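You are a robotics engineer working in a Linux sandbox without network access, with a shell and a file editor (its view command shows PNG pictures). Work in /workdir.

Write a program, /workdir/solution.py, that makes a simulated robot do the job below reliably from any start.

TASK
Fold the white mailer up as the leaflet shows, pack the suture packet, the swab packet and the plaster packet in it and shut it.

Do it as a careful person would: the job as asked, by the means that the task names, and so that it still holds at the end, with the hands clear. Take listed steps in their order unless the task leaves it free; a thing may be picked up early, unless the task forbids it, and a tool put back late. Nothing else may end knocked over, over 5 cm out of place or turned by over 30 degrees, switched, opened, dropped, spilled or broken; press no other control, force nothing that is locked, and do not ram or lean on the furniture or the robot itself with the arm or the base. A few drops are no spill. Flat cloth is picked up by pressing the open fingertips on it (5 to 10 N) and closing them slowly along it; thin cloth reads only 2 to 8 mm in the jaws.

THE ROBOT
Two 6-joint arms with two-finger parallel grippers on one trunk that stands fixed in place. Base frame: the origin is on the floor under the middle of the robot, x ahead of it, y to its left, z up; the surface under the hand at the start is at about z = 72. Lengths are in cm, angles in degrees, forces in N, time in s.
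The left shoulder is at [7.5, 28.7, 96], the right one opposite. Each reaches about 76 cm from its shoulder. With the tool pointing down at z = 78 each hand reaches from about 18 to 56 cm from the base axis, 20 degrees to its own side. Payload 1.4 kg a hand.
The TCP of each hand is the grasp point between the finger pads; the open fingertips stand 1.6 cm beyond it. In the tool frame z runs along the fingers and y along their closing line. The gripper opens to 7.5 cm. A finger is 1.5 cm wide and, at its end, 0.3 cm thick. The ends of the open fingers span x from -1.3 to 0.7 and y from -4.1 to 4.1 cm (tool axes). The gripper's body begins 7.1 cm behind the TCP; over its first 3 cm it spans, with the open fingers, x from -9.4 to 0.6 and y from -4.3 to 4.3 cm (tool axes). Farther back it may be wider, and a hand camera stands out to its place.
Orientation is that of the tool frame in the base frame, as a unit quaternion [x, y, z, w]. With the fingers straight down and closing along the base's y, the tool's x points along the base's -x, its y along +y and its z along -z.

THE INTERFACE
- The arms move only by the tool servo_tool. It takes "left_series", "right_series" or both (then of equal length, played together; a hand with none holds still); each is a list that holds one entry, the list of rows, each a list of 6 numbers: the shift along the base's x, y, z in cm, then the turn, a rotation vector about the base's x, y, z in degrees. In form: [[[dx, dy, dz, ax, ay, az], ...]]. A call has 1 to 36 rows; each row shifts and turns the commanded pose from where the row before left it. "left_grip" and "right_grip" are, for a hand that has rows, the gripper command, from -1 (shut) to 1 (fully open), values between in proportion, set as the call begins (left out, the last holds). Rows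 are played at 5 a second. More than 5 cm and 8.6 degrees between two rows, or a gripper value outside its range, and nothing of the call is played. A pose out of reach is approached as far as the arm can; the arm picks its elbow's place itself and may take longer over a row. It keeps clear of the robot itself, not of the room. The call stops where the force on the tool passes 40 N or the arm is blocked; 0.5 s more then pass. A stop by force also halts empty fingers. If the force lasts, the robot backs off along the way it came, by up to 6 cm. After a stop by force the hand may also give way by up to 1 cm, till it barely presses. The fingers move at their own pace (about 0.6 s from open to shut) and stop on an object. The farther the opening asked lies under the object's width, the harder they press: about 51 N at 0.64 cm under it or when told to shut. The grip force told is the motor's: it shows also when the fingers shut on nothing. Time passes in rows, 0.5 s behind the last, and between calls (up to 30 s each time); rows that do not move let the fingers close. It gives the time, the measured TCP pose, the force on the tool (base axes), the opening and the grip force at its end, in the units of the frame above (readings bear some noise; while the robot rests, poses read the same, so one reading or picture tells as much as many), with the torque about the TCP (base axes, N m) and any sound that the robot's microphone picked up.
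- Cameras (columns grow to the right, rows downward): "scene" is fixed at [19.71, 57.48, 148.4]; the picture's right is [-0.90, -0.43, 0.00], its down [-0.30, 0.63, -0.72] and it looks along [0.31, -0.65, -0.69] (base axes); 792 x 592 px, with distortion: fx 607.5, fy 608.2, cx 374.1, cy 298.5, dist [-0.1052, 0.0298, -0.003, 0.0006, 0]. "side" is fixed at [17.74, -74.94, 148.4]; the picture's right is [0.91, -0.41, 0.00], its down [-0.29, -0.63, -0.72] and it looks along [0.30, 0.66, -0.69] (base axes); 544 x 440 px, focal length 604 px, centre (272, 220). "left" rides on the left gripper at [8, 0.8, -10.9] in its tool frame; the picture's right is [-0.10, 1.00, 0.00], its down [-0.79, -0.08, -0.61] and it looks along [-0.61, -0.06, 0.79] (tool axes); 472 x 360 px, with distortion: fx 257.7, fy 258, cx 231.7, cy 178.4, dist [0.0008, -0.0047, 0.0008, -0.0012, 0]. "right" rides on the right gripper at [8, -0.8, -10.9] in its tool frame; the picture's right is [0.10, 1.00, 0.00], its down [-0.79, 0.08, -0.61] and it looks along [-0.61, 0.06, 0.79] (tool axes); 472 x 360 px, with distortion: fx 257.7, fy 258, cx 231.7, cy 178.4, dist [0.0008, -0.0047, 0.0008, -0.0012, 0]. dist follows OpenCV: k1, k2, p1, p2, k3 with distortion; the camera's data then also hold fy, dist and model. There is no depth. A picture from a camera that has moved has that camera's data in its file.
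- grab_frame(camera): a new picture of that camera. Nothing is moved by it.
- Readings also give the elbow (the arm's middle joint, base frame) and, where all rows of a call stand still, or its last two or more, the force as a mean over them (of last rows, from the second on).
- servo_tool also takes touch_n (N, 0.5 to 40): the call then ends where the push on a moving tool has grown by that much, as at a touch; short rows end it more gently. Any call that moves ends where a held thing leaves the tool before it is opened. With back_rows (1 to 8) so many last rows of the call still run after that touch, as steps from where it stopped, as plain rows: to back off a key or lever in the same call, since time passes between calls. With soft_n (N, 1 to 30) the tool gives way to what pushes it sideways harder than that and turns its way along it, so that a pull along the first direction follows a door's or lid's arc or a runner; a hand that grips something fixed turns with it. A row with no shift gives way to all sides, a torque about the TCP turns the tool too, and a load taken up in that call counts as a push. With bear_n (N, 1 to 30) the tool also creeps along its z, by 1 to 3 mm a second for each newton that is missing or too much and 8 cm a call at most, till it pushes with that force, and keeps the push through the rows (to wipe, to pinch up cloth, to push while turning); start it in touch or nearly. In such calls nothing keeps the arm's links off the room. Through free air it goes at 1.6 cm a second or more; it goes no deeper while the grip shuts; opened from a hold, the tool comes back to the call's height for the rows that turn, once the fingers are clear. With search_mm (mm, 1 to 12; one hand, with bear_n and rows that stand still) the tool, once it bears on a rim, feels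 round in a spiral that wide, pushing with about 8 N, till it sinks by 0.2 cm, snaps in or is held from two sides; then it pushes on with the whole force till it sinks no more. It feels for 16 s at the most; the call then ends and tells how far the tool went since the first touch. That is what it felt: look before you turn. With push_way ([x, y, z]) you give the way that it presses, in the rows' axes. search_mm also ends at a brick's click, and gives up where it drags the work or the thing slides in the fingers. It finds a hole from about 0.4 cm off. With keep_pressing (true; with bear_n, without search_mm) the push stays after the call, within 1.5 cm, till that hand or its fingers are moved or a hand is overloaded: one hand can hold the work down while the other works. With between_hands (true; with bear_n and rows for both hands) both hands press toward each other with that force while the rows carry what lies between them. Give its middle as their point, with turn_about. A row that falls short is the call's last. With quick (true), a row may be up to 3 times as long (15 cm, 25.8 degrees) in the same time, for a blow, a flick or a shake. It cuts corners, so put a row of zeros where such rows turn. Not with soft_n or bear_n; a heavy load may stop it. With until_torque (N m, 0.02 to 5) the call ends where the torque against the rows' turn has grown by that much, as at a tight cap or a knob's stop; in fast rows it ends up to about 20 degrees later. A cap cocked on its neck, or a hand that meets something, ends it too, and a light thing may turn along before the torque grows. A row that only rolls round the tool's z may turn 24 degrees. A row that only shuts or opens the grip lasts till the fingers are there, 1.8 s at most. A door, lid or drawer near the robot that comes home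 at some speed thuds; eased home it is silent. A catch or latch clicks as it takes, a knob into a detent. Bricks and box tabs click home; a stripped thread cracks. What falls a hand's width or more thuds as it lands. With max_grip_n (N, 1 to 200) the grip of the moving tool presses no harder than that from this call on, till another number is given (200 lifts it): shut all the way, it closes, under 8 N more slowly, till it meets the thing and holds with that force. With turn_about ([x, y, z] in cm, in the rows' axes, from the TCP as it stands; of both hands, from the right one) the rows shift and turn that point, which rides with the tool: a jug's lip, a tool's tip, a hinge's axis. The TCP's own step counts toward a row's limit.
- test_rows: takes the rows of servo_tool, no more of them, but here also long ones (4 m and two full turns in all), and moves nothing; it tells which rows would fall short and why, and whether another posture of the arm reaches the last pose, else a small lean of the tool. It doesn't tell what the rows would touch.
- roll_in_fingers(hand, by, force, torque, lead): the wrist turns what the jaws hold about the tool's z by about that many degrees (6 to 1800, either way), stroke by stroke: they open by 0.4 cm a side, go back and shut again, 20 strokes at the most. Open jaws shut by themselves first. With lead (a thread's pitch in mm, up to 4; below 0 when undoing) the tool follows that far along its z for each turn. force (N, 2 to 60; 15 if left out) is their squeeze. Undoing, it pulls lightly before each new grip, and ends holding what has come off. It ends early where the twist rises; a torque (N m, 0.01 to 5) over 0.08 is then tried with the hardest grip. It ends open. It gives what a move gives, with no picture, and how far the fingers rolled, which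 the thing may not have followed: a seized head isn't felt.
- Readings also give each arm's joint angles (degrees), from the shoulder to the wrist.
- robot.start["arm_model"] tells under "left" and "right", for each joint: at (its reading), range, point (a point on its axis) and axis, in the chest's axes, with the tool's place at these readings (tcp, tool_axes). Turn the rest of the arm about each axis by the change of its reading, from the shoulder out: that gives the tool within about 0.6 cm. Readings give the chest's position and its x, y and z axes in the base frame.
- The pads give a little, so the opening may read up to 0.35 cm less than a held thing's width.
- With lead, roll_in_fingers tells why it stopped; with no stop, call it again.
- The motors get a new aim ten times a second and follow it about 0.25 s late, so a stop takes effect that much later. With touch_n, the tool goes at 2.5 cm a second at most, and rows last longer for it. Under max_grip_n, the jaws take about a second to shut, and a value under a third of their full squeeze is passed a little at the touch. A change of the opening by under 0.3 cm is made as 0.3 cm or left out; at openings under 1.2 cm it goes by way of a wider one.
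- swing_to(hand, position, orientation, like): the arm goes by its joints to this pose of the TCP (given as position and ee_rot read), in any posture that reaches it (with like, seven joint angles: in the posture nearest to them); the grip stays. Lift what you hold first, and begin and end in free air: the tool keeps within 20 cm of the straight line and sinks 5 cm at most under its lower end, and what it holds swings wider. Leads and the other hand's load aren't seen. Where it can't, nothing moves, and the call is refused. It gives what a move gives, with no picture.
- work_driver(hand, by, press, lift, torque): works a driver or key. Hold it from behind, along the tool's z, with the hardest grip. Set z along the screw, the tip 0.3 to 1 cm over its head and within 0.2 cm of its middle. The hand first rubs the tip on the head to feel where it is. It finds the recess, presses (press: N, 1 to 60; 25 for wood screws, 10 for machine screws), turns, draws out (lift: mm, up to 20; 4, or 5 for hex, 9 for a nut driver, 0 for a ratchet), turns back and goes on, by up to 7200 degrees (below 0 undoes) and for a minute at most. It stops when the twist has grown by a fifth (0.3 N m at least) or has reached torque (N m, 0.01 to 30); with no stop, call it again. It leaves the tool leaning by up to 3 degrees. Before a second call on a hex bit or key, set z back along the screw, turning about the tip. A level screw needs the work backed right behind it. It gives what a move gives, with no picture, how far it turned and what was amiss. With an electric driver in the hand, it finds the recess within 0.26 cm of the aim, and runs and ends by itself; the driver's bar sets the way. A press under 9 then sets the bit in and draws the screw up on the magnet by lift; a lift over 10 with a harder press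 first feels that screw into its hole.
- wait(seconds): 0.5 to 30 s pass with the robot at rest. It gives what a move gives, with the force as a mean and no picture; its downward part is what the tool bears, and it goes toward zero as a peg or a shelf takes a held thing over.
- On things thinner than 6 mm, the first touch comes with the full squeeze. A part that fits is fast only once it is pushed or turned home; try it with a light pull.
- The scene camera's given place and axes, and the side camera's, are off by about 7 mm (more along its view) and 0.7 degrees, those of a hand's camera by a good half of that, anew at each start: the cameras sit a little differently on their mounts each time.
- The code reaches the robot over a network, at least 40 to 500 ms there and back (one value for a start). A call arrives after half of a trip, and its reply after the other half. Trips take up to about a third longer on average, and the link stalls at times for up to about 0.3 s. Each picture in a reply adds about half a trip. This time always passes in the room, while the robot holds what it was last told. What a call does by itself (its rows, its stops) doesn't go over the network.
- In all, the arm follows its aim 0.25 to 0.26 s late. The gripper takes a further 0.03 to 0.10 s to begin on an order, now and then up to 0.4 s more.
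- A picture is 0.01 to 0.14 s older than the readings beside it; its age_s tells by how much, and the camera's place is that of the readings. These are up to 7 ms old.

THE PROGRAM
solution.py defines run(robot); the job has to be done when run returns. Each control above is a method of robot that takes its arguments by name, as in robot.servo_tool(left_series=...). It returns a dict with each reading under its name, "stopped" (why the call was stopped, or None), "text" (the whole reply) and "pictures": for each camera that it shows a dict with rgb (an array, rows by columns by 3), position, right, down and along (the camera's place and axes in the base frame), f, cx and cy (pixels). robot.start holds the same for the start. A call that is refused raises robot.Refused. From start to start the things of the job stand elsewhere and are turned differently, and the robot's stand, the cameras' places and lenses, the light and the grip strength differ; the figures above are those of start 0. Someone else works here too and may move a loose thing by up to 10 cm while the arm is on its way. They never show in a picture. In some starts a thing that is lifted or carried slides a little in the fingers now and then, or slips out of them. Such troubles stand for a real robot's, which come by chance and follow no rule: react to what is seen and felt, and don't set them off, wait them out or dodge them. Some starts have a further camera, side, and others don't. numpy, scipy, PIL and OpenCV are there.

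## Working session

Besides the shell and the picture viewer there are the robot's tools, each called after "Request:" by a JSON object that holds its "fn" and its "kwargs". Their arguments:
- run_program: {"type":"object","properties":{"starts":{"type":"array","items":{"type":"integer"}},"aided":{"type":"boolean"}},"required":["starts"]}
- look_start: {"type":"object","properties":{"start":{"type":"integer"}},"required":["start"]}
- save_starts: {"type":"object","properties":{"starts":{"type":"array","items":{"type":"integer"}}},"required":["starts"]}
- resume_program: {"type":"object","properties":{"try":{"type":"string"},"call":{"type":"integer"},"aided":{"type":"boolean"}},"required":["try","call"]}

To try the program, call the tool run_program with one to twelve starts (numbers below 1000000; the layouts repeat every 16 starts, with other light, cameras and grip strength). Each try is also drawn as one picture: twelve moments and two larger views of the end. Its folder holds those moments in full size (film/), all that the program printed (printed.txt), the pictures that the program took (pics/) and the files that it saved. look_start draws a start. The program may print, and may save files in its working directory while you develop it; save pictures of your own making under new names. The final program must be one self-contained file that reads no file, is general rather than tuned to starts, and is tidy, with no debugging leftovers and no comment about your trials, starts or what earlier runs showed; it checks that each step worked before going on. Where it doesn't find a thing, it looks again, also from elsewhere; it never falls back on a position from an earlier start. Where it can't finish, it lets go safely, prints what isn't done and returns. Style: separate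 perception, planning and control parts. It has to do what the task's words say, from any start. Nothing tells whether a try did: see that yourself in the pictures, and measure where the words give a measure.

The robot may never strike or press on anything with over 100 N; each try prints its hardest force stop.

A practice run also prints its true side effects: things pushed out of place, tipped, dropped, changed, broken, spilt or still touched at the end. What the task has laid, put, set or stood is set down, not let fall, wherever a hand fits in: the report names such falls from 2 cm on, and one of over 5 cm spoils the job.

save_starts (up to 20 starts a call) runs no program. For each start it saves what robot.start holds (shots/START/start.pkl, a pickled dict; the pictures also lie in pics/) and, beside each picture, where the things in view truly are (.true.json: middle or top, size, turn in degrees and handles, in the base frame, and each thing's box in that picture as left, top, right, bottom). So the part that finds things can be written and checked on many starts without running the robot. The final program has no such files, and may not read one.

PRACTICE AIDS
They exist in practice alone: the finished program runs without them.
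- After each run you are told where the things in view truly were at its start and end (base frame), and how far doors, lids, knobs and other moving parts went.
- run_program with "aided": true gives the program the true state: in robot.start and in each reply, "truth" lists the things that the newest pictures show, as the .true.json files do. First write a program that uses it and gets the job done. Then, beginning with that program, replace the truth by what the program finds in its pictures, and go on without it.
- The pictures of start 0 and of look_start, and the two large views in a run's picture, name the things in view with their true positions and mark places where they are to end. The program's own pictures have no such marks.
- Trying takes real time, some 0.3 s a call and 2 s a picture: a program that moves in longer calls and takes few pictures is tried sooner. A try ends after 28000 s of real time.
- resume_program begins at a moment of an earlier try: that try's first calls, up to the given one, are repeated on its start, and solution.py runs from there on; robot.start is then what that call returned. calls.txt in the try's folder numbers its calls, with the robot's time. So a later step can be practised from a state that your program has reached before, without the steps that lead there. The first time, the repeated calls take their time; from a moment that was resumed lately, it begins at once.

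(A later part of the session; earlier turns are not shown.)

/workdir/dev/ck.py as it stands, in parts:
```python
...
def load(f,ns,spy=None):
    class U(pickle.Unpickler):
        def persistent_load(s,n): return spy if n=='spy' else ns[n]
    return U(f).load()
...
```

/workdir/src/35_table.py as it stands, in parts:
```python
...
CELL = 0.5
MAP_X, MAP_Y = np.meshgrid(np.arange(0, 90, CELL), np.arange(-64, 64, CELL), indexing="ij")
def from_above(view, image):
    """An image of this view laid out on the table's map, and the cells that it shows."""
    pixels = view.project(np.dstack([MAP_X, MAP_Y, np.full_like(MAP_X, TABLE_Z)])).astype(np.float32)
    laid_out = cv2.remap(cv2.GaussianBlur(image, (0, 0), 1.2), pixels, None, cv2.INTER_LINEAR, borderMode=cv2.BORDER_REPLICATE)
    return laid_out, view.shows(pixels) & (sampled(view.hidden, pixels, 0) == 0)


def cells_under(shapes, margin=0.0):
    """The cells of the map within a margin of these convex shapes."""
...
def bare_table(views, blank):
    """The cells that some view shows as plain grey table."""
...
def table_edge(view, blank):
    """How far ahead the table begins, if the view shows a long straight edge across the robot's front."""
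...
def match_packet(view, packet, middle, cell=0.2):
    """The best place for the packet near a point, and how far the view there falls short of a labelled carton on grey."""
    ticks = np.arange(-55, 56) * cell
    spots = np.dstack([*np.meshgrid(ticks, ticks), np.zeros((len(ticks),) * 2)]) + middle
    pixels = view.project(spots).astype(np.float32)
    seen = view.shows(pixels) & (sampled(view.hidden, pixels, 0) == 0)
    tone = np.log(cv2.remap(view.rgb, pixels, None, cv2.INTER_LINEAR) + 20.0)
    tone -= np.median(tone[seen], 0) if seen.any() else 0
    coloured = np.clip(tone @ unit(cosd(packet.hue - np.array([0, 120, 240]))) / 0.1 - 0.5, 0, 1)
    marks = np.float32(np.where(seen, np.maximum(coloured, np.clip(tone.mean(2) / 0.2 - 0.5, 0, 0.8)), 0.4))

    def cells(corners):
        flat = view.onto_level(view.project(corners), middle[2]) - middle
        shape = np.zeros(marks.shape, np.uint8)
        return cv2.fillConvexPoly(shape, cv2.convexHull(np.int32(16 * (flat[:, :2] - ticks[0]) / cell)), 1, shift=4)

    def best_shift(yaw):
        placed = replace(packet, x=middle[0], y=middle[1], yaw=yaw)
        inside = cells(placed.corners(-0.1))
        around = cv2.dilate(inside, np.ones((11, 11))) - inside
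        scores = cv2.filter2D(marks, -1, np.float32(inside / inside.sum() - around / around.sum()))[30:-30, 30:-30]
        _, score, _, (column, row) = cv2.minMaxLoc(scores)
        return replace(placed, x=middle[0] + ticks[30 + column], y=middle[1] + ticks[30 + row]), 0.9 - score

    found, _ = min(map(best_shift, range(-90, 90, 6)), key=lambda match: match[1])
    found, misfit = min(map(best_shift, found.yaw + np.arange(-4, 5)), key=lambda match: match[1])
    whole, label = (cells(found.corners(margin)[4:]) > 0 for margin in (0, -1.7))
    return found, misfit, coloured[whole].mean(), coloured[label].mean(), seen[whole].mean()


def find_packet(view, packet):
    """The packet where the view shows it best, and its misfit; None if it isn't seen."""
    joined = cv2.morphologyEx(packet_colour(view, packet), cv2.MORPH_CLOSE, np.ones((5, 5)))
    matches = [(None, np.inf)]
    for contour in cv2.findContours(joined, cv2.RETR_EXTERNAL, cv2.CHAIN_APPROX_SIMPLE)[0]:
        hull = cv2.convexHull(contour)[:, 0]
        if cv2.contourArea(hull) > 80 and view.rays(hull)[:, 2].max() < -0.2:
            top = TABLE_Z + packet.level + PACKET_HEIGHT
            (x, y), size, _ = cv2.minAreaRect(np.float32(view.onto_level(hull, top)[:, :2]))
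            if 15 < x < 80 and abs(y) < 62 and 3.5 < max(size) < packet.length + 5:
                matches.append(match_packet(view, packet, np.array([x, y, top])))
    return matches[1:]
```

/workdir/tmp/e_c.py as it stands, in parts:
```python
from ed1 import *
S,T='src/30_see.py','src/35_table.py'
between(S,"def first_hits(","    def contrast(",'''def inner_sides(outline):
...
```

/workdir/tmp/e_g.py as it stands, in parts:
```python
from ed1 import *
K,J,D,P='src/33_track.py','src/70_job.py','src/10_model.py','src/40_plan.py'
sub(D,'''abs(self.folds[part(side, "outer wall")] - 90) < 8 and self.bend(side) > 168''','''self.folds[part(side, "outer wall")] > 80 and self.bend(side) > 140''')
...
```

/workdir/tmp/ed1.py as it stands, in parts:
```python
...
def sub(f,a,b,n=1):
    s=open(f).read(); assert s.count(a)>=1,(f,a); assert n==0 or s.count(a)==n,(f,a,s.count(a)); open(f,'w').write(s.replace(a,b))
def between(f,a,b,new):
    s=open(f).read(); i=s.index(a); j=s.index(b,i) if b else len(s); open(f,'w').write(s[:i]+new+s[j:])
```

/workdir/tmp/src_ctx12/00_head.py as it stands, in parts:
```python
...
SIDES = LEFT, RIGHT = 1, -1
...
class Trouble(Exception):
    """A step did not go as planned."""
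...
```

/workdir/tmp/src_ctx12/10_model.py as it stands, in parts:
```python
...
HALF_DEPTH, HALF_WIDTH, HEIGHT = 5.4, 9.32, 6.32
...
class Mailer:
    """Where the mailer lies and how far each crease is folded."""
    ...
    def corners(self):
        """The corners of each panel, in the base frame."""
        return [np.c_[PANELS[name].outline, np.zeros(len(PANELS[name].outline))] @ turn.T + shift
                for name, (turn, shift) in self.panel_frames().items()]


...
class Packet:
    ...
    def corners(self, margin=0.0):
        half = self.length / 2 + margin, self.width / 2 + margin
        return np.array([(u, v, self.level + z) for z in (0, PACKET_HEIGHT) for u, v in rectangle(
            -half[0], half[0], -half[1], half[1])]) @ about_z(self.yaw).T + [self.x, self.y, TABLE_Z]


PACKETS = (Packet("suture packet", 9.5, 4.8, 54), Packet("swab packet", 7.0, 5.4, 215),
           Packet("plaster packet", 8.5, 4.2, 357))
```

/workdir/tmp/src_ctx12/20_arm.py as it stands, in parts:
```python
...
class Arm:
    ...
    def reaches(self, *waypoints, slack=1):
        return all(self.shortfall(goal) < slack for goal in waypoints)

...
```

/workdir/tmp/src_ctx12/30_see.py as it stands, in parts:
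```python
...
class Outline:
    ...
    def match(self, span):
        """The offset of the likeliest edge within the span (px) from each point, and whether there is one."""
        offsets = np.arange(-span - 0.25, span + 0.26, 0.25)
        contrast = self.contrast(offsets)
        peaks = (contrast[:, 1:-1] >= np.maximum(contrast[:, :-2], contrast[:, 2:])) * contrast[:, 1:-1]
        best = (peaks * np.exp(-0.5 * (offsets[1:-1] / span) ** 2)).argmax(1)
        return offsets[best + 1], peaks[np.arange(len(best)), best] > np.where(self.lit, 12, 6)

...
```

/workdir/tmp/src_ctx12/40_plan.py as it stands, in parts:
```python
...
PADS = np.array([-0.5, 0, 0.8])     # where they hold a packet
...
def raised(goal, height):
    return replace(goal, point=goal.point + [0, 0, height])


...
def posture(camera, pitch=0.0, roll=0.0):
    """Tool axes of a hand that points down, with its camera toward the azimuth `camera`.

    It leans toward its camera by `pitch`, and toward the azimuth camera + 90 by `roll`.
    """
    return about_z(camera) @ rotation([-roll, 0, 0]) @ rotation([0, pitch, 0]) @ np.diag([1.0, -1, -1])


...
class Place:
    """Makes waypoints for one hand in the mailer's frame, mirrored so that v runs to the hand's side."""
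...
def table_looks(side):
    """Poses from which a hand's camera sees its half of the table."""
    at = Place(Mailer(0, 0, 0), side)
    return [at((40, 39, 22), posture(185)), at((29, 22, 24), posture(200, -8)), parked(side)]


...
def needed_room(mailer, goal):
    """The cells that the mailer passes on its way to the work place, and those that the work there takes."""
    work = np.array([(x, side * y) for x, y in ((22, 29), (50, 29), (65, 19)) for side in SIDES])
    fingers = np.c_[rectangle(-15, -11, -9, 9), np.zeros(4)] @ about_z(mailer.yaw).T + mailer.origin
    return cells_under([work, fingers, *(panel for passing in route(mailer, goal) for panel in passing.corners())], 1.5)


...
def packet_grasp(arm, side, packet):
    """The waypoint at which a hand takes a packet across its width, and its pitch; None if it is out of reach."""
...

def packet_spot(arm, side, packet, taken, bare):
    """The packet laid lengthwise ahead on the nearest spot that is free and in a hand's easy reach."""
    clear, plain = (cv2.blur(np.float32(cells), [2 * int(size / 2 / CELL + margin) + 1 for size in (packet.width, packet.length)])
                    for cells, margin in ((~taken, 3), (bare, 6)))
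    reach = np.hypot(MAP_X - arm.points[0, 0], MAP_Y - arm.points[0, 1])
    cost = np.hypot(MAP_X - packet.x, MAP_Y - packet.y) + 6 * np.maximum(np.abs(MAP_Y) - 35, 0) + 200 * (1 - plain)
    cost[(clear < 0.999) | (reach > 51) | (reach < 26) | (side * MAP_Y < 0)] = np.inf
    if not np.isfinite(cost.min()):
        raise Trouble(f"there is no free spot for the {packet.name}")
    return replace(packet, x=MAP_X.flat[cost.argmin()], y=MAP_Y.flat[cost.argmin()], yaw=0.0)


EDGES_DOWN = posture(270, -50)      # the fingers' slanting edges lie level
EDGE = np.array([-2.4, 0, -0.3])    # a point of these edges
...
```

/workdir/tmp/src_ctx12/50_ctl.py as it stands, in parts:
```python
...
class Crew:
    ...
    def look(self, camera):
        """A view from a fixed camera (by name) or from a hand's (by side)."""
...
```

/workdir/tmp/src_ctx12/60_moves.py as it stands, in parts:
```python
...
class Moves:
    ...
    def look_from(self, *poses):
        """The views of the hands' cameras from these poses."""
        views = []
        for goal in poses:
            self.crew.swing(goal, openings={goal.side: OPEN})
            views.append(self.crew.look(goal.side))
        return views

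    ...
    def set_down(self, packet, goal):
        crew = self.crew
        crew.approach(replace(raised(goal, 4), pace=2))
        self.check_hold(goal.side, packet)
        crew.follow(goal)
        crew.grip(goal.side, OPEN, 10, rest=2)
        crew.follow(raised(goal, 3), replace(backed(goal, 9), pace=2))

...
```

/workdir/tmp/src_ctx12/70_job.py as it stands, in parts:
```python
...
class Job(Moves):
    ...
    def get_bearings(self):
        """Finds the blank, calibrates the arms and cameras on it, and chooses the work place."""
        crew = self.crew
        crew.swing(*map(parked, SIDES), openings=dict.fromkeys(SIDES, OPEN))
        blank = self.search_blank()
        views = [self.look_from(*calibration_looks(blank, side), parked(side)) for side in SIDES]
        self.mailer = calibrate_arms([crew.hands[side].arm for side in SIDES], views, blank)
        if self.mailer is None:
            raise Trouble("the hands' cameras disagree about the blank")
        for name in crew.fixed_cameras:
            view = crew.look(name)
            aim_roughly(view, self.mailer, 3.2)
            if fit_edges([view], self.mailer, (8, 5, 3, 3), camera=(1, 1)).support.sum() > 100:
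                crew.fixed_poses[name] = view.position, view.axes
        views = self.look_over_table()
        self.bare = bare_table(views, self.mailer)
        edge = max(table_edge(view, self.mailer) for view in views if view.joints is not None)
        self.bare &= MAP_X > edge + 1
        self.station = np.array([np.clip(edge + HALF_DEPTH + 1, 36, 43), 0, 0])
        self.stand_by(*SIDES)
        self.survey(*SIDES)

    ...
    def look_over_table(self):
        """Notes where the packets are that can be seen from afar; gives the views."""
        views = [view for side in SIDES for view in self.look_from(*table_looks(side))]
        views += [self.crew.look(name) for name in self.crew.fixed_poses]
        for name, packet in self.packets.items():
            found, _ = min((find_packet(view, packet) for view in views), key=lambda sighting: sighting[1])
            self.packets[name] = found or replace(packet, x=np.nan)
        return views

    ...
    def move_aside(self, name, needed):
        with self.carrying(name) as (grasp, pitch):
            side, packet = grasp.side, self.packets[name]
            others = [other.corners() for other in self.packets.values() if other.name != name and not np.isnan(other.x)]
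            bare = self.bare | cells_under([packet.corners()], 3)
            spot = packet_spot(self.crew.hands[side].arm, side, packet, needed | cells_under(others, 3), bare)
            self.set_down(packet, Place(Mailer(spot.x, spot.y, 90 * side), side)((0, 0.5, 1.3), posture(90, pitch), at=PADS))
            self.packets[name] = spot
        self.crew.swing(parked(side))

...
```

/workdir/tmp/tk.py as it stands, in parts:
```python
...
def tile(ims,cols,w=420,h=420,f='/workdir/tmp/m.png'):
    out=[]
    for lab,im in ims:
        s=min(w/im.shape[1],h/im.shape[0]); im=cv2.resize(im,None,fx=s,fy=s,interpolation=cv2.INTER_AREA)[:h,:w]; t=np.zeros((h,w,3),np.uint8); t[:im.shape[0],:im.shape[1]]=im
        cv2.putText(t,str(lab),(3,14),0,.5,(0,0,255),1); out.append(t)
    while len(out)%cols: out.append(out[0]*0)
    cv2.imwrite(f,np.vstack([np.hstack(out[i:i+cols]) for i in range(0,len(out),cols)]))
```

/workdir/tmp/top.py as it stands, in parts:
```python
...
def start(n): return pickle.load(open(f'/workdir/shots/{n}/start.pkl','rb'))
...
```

View /workdir/tmp/m.png

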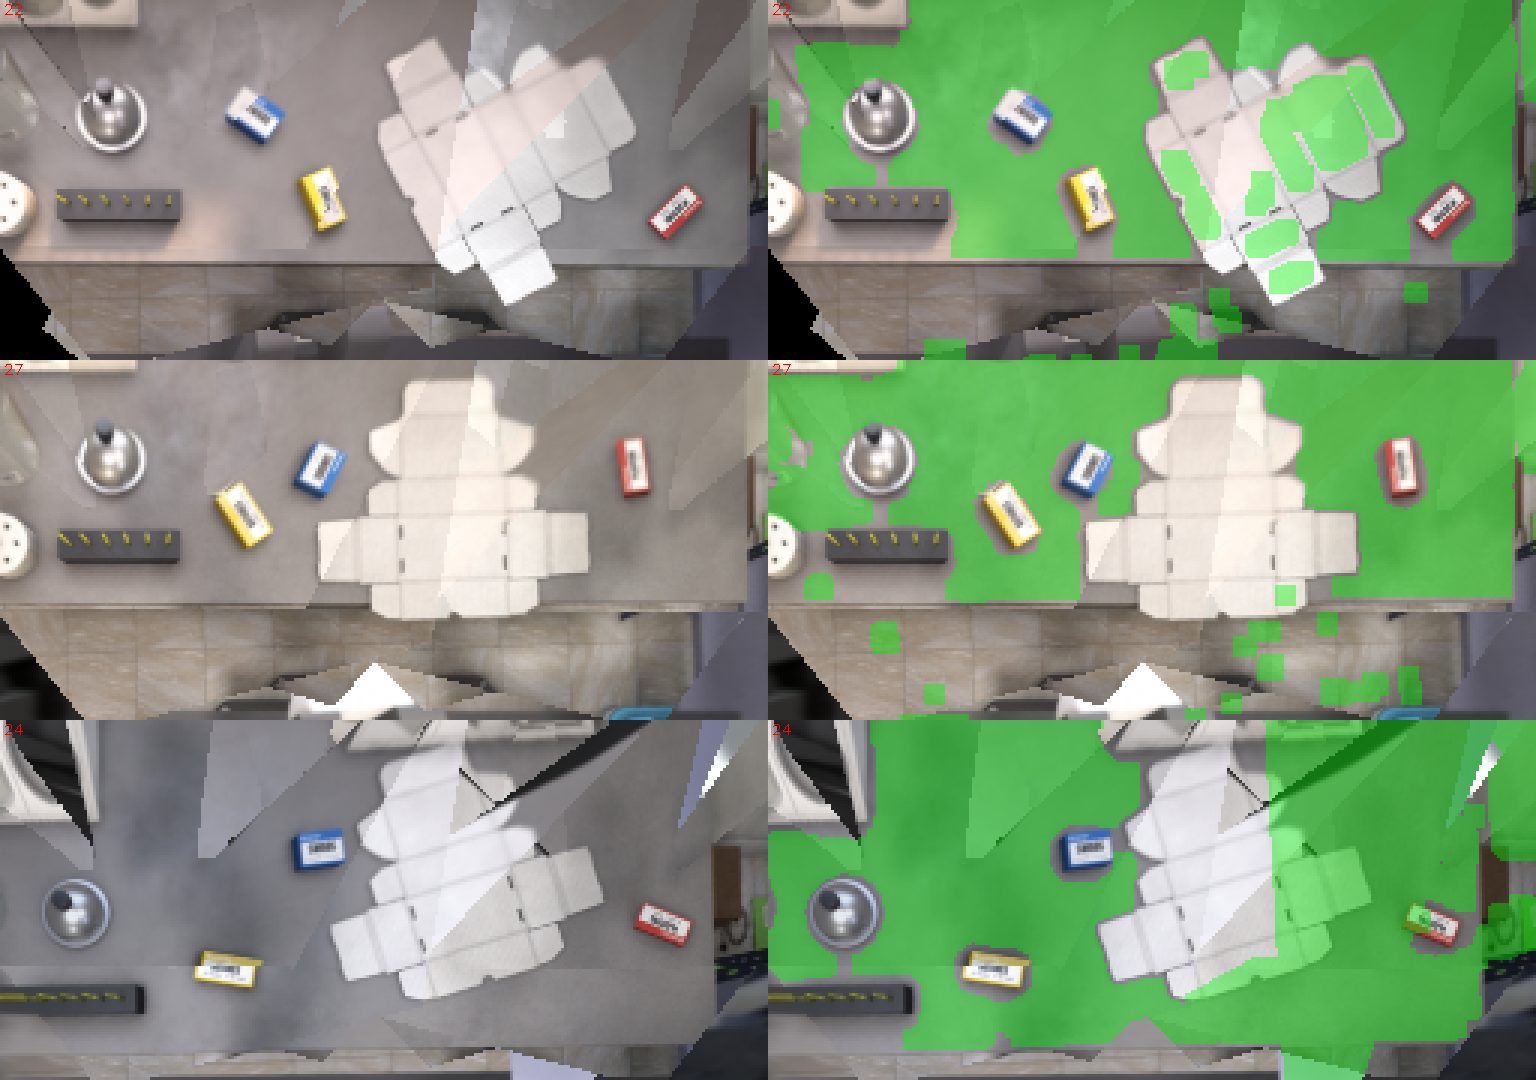

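```bash
cd /workdir && cat > tmp/ed2.py <<'EOF'
from ed1 import *
f='src/35_table.py'
sub(f,'''    found, misfit = min(map(best_shift, found.yaw + np.arange(-4, 5)), key=lambda match: match[1])
    whole, label = (cells(found.corners(margin)[4:]) > 0 for margin in (0, -1.7))
    return found, misfit, coloured[whole].mean(), coloured[label].mean(), seen[whole].mean()
''','''    found, misfit = min(map(best_shift, found.yaw + np.arange(-4, 5)), key=lambda match: match[1])
    whole, label = (cells(found.corners(margin)[4:]) > 0 for margin in (0, -1.7))
    return found, misfit + coloured[label].mean() + (coloured[whole].mean() < 0.15) + (1 - seen[whole].mean()) / 2
''')
sub(f,"    matches = [(None, np.inf)]\n","    matches = [(None, 0.72)]\n")
sub(f,"    return matches[1:]\n","    return min(matches, key=lambda match: match[1])\n")
sub(f,'''    """The best place for the packet near a point, and how far the view there falls short of a labelled carton on grey."""''',
 '''    """The best place for the packet near a point, and its misfit: 0 for a white label in a coloured border on grey."""''')
sub(f,'''"""The packet where the view shows it best, and its misfit; None if it isn't seen."""''','''"""The packet where the view shows it best (None if it isn't seen), and its misfit."""''')
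f='src/40_plan.py'
between(f,'def packet_spot','EDGES_DOWN =','''def laid_down(side, packet, pitch):
    """The waypoint of a hand that sets down a packet which lies lengthwise ahead."""
    return Place(Mailer(packet.x, packet.y, 90 * side), side)((0, 0.5, 1.3), posture(90, pitch), at=PADS)


def packet_spot(arm, side, packet, pitch, taken, bare):
    """The packet laid lengthwise ahead on the nearest spot that is free and in a hand's reach."""
    def share(cells, margin):
        return cv2.blur(np.float32(cells), [2 * int((size / 2 + margin) / CELL) + 1 for size in (packet.width, packet.length)])

    cost = (np.hypot(MAP_X - packet.x, MAP_Y - packet.y) + 6 * np.maximum(np.abs(MAP_Y) - 35, 0) + 0.5 * MAP_X
            + 200 * (1 - share(bare, 3)) + 200 * share(taken, 1.5))
    reach = np.hypot(MAP_X - arm.points[0, 0], MAP_Y - arm.points[0, 1])
    cost[(share(taken | ~bare, 0.7) > 0) | (reach > 58) | (reach < 26) | (side * MAP_Y < 0)] = np.inf
    while np.isfinite(cost.min()):
        spot = replace(packet, x=MAP_X.flat[cost.argmin()], y=MAP_Y.flat[cost.argmin()], yaw=0.0)
        if arm.reaches(laid_down(side, spot, pitch), raised(laid_down(side, spot, pitch), 4), slack=3):
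            return spot
        cost[np.hypot(MAP_X - spot.x, MAP_Y - spot.y) < 1.2] = np.inf
    raise Trouble(f"there is no free spot for the {packet.name}")


''')
f='src/70_job.py'
sub(f,'''            spot = packet_spot(self.crew.hands[side].arm, side, packet, needed | cells_under(others, 3), bare)
            self.set_down(packet, Place(Mailer(spot.x, spot.y, 90 * side), side)((0, 0.5, 1.3), posture(90, pitch), at=PADS))
''','''            spot = packet_spot(self.crew.hands[side].arm, side, packet, pitch, needed | cells_under(others, 1.5), bare)
            self.set_down(packet, laid_down(side, spot, pitch))
''')
sub(f,'''        views = self.look_over_table()
        self.bare = bare_table(views, self.mailer)
        edge = max(table_edge(view, self.mailer) for view in views if view.joints is not None)
''','''        views = self.look_over_table()
        self.bare = bare_table(views, self.mailer)
        edge = max(table_edge(view, self.mailer) for view in views)
''')
sub(f,'''; gives the views."""
        views = [view for side in SIDES for view in self.look_from(*table_looks(side))]
        views += [self.crew.look(name) for name in self.crew.fixed_poses]
        for name, packet in self.packets.items():
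            found, _ = min((find_packet(view, packet) for view in views), key=lambda sighting: sighting[1])
''','''; gives the hands' views."""
        views = [view for side in SIDES for view in self.look_from(*table_looks(side))]
        fixed = [self.crew.look(name) for name in self.crew.fixed_poses]
        for name, packet in self.packets.items():
            found, _ = min((find_packet(view, packet) for view in views + fixed), key=lambda match: match[1])
''')
EOF
PYTHONPATH=tmp python3 tmp/ed2.py; cat tmp/ed1.py; cat > tmp/q7.py <<'EOF'
from tk import *
import ck,load
ST=pickle.load(open('/workdir/shots/10/start.pkl','rb')); arms={s:Arm(ST,s) for s in SIDES}; ims=[]
for run in sys.argv[1:]:
    V=views(run); L=[l for l in open(f'/workdir/runs/{run}/log.txt') if 'BEARINGS' in l][0]; n=int(L.split()[0])
    g=[v for v in V if v[0]<n-2 and v[7]=='look_from'][-6:]; M=g[-1][4]; W=[v[2] for v in g]
    bare=bare_table(W,M); edge=max(table_edge(v,M) for v in W); bare&=MAP_X>edge+1; station=np.array([np.clip(edge+HALF_DEPTH+1,36,43),0,0])
    P={p.name:min((find_packet(v,p) for v in W),key=lambda m:m[1])[0] for p in PACKETS}; needed=needed_room(M,station); txt=[]
    im=np.zeros(MAP_X.shape+(3,),np.uint8)
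    for v in W[::-1]:
        a,seen=from_above(v,v.rgb); im[seen]=a[seen][:,::-1]
    im[bare]=(im[bare]*.7+np.array([0,60,0])).astype(np.uint8); im[needed]=(im[needed]*.7+np.array([70,0,0])).astype(np.uint8)
    for name,p in P.items():
        if p is None: txt.append(name+' NOT SEEN'); continue
        if (cells_under([p.corners()])&needed).any():
            side=LEFT if p.y>0 else RIGHT; gr=packet_grasp(arms[side],side,p)
            try:
                P[name]=q=packet_spot(arms[side],side,p,gr[1],needed|cells_under([o.corners() for o in P.values() if o and o.name!=name],1.5),bare|cells_under([p.corners()],3))
                im[cells_under([q.corners()])]=(0,0,255); txt.append(f'{name[:3]} p{gr[1]} -> {q.x} {q.y} regrasp {packet_grasp(arms[side],side,q) is not None}')
            except Trouble as e: txt.append(str(e))
    print(run,edge,*txt,sep=' | '); ims.append((run,im[36:140][::-1,::-1].copy()))
tile(ims,3,512,208)
EOF
cd tmp; python3 q7.py 050_start{16,17,18,20,21,22,24,25,27,28,29,30}
```

```text
import re
def sub(f,a,b,n=1):
    s=open(f).read(); assert s.count(a)>=1,(f,a); assert n==0 or s.count(a)==n,(f,a,s.count(a)); open(f,'w').write(s.replace(a,b))
def between(f,a,b,new):
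    s=open(f).read(); i=s.index(a); j=s.index(b,i) if b else len(s); open(f,'w').write(s[:i]+new+s[j:])
050_start16 | 32.0 | sut p13 -> 51.0 34.5 regrasp True | swa p13 -> 49.0 59.0 regrasp TrueTraceback (most recent call last):
  File "/workdir/tmp/q7.py", line 18, in <module>
    P[name]=q=packet_spot(arms[side],side,p,gr[1],needed|cells_under([o.corners() for o in P.values() if o and o.name!=name],1.5),bare|cells_under([p.corners()],3))
                                            ~~^^^
TypeError: 'NoneType' object is not subscriptable
```

View /workdir/tmp/m.png

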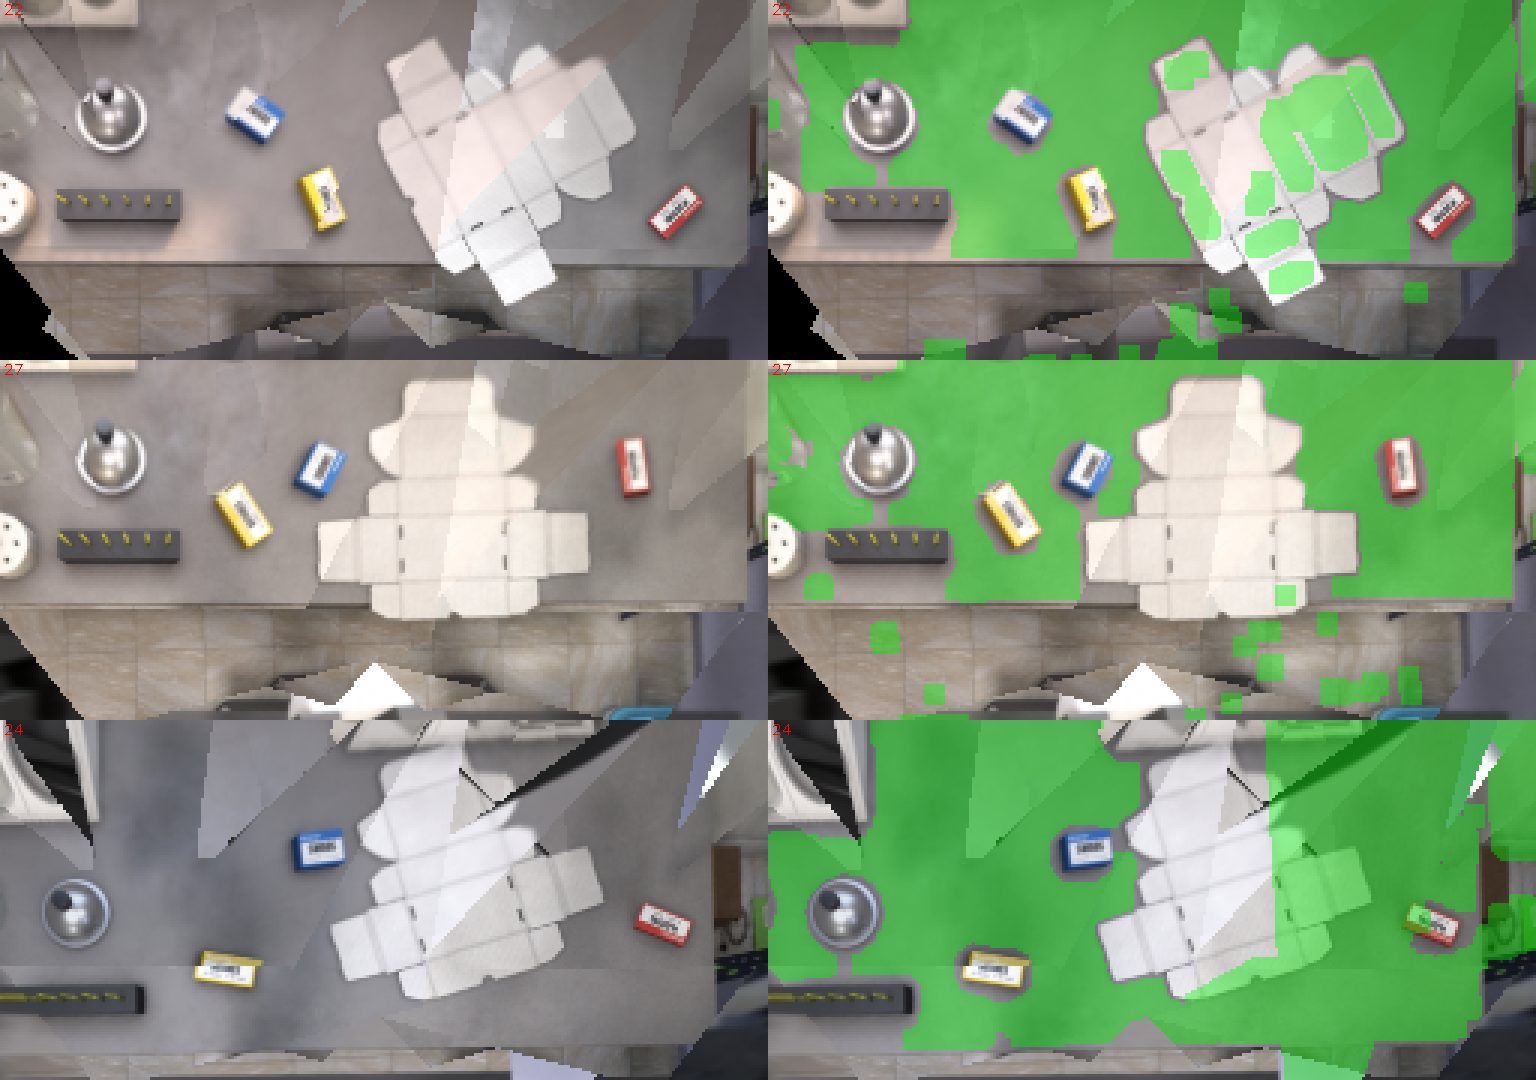

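```bash
cd /workdir; wc src/*; ls tmp | head -100
```

```text
    73    228   1915 src/00_head.py
   135    665   5423 src/10_model.py
   153   1118   8718 src/20_arm.py
   263   1682  14223 src/30_see.py
   143    982   8056 src/33_track.py
   126    832   7329 src/35_table.py
   302   2026  15123 src/40_plan.py
   178    897   8848 src/50_ctl.py
   378   2181  20605 src/60_moves.py
   330   1444  15356 src/70_job.py
  2081  12055 105596 total
60_job_clamp.py
60_job_ctx7.py
a.txt
a0.txt
a1.txt
b.txt
c1.py
caldata.pkl
calposes.pkl
e_a.py
e_b.py
e_c.py
e_d.py
e_e.py
e_f.py
e_g.py
e_h.py
e_i.py
ed1.py
ed2.py
f1.py
guard_in.pkl
k1.py
leaf.png
log.txt
m.png
m0.png
m1.png
m2.png
m3.png
mkck.py
o1.txt
o2.txt
pa.pkl
pb.pkl
pk.py
q1.py
q1a.txt
q1b.txt
q2.py
q3.py
q4.py
q5.py
q6.py
q7.py
r1.py
r2.py
r3.py
r4.py
r5.py
s1.py
s2.py
s3.py
s4.py
s5.py
s6.py
src_ctx10
src_ctx11
src_ctx12
src_ctx4
src_ctx5
src_ctx6
src_ctx7
src_ctx8
src_ctx9
t1.py
t2.py
t3.py
t4.py
t5.py
t6.py
tk.py
top.py
v0.py
v1.py
v2.py
v3.py
v4.py
v5.py
w1.py
w2.py
```

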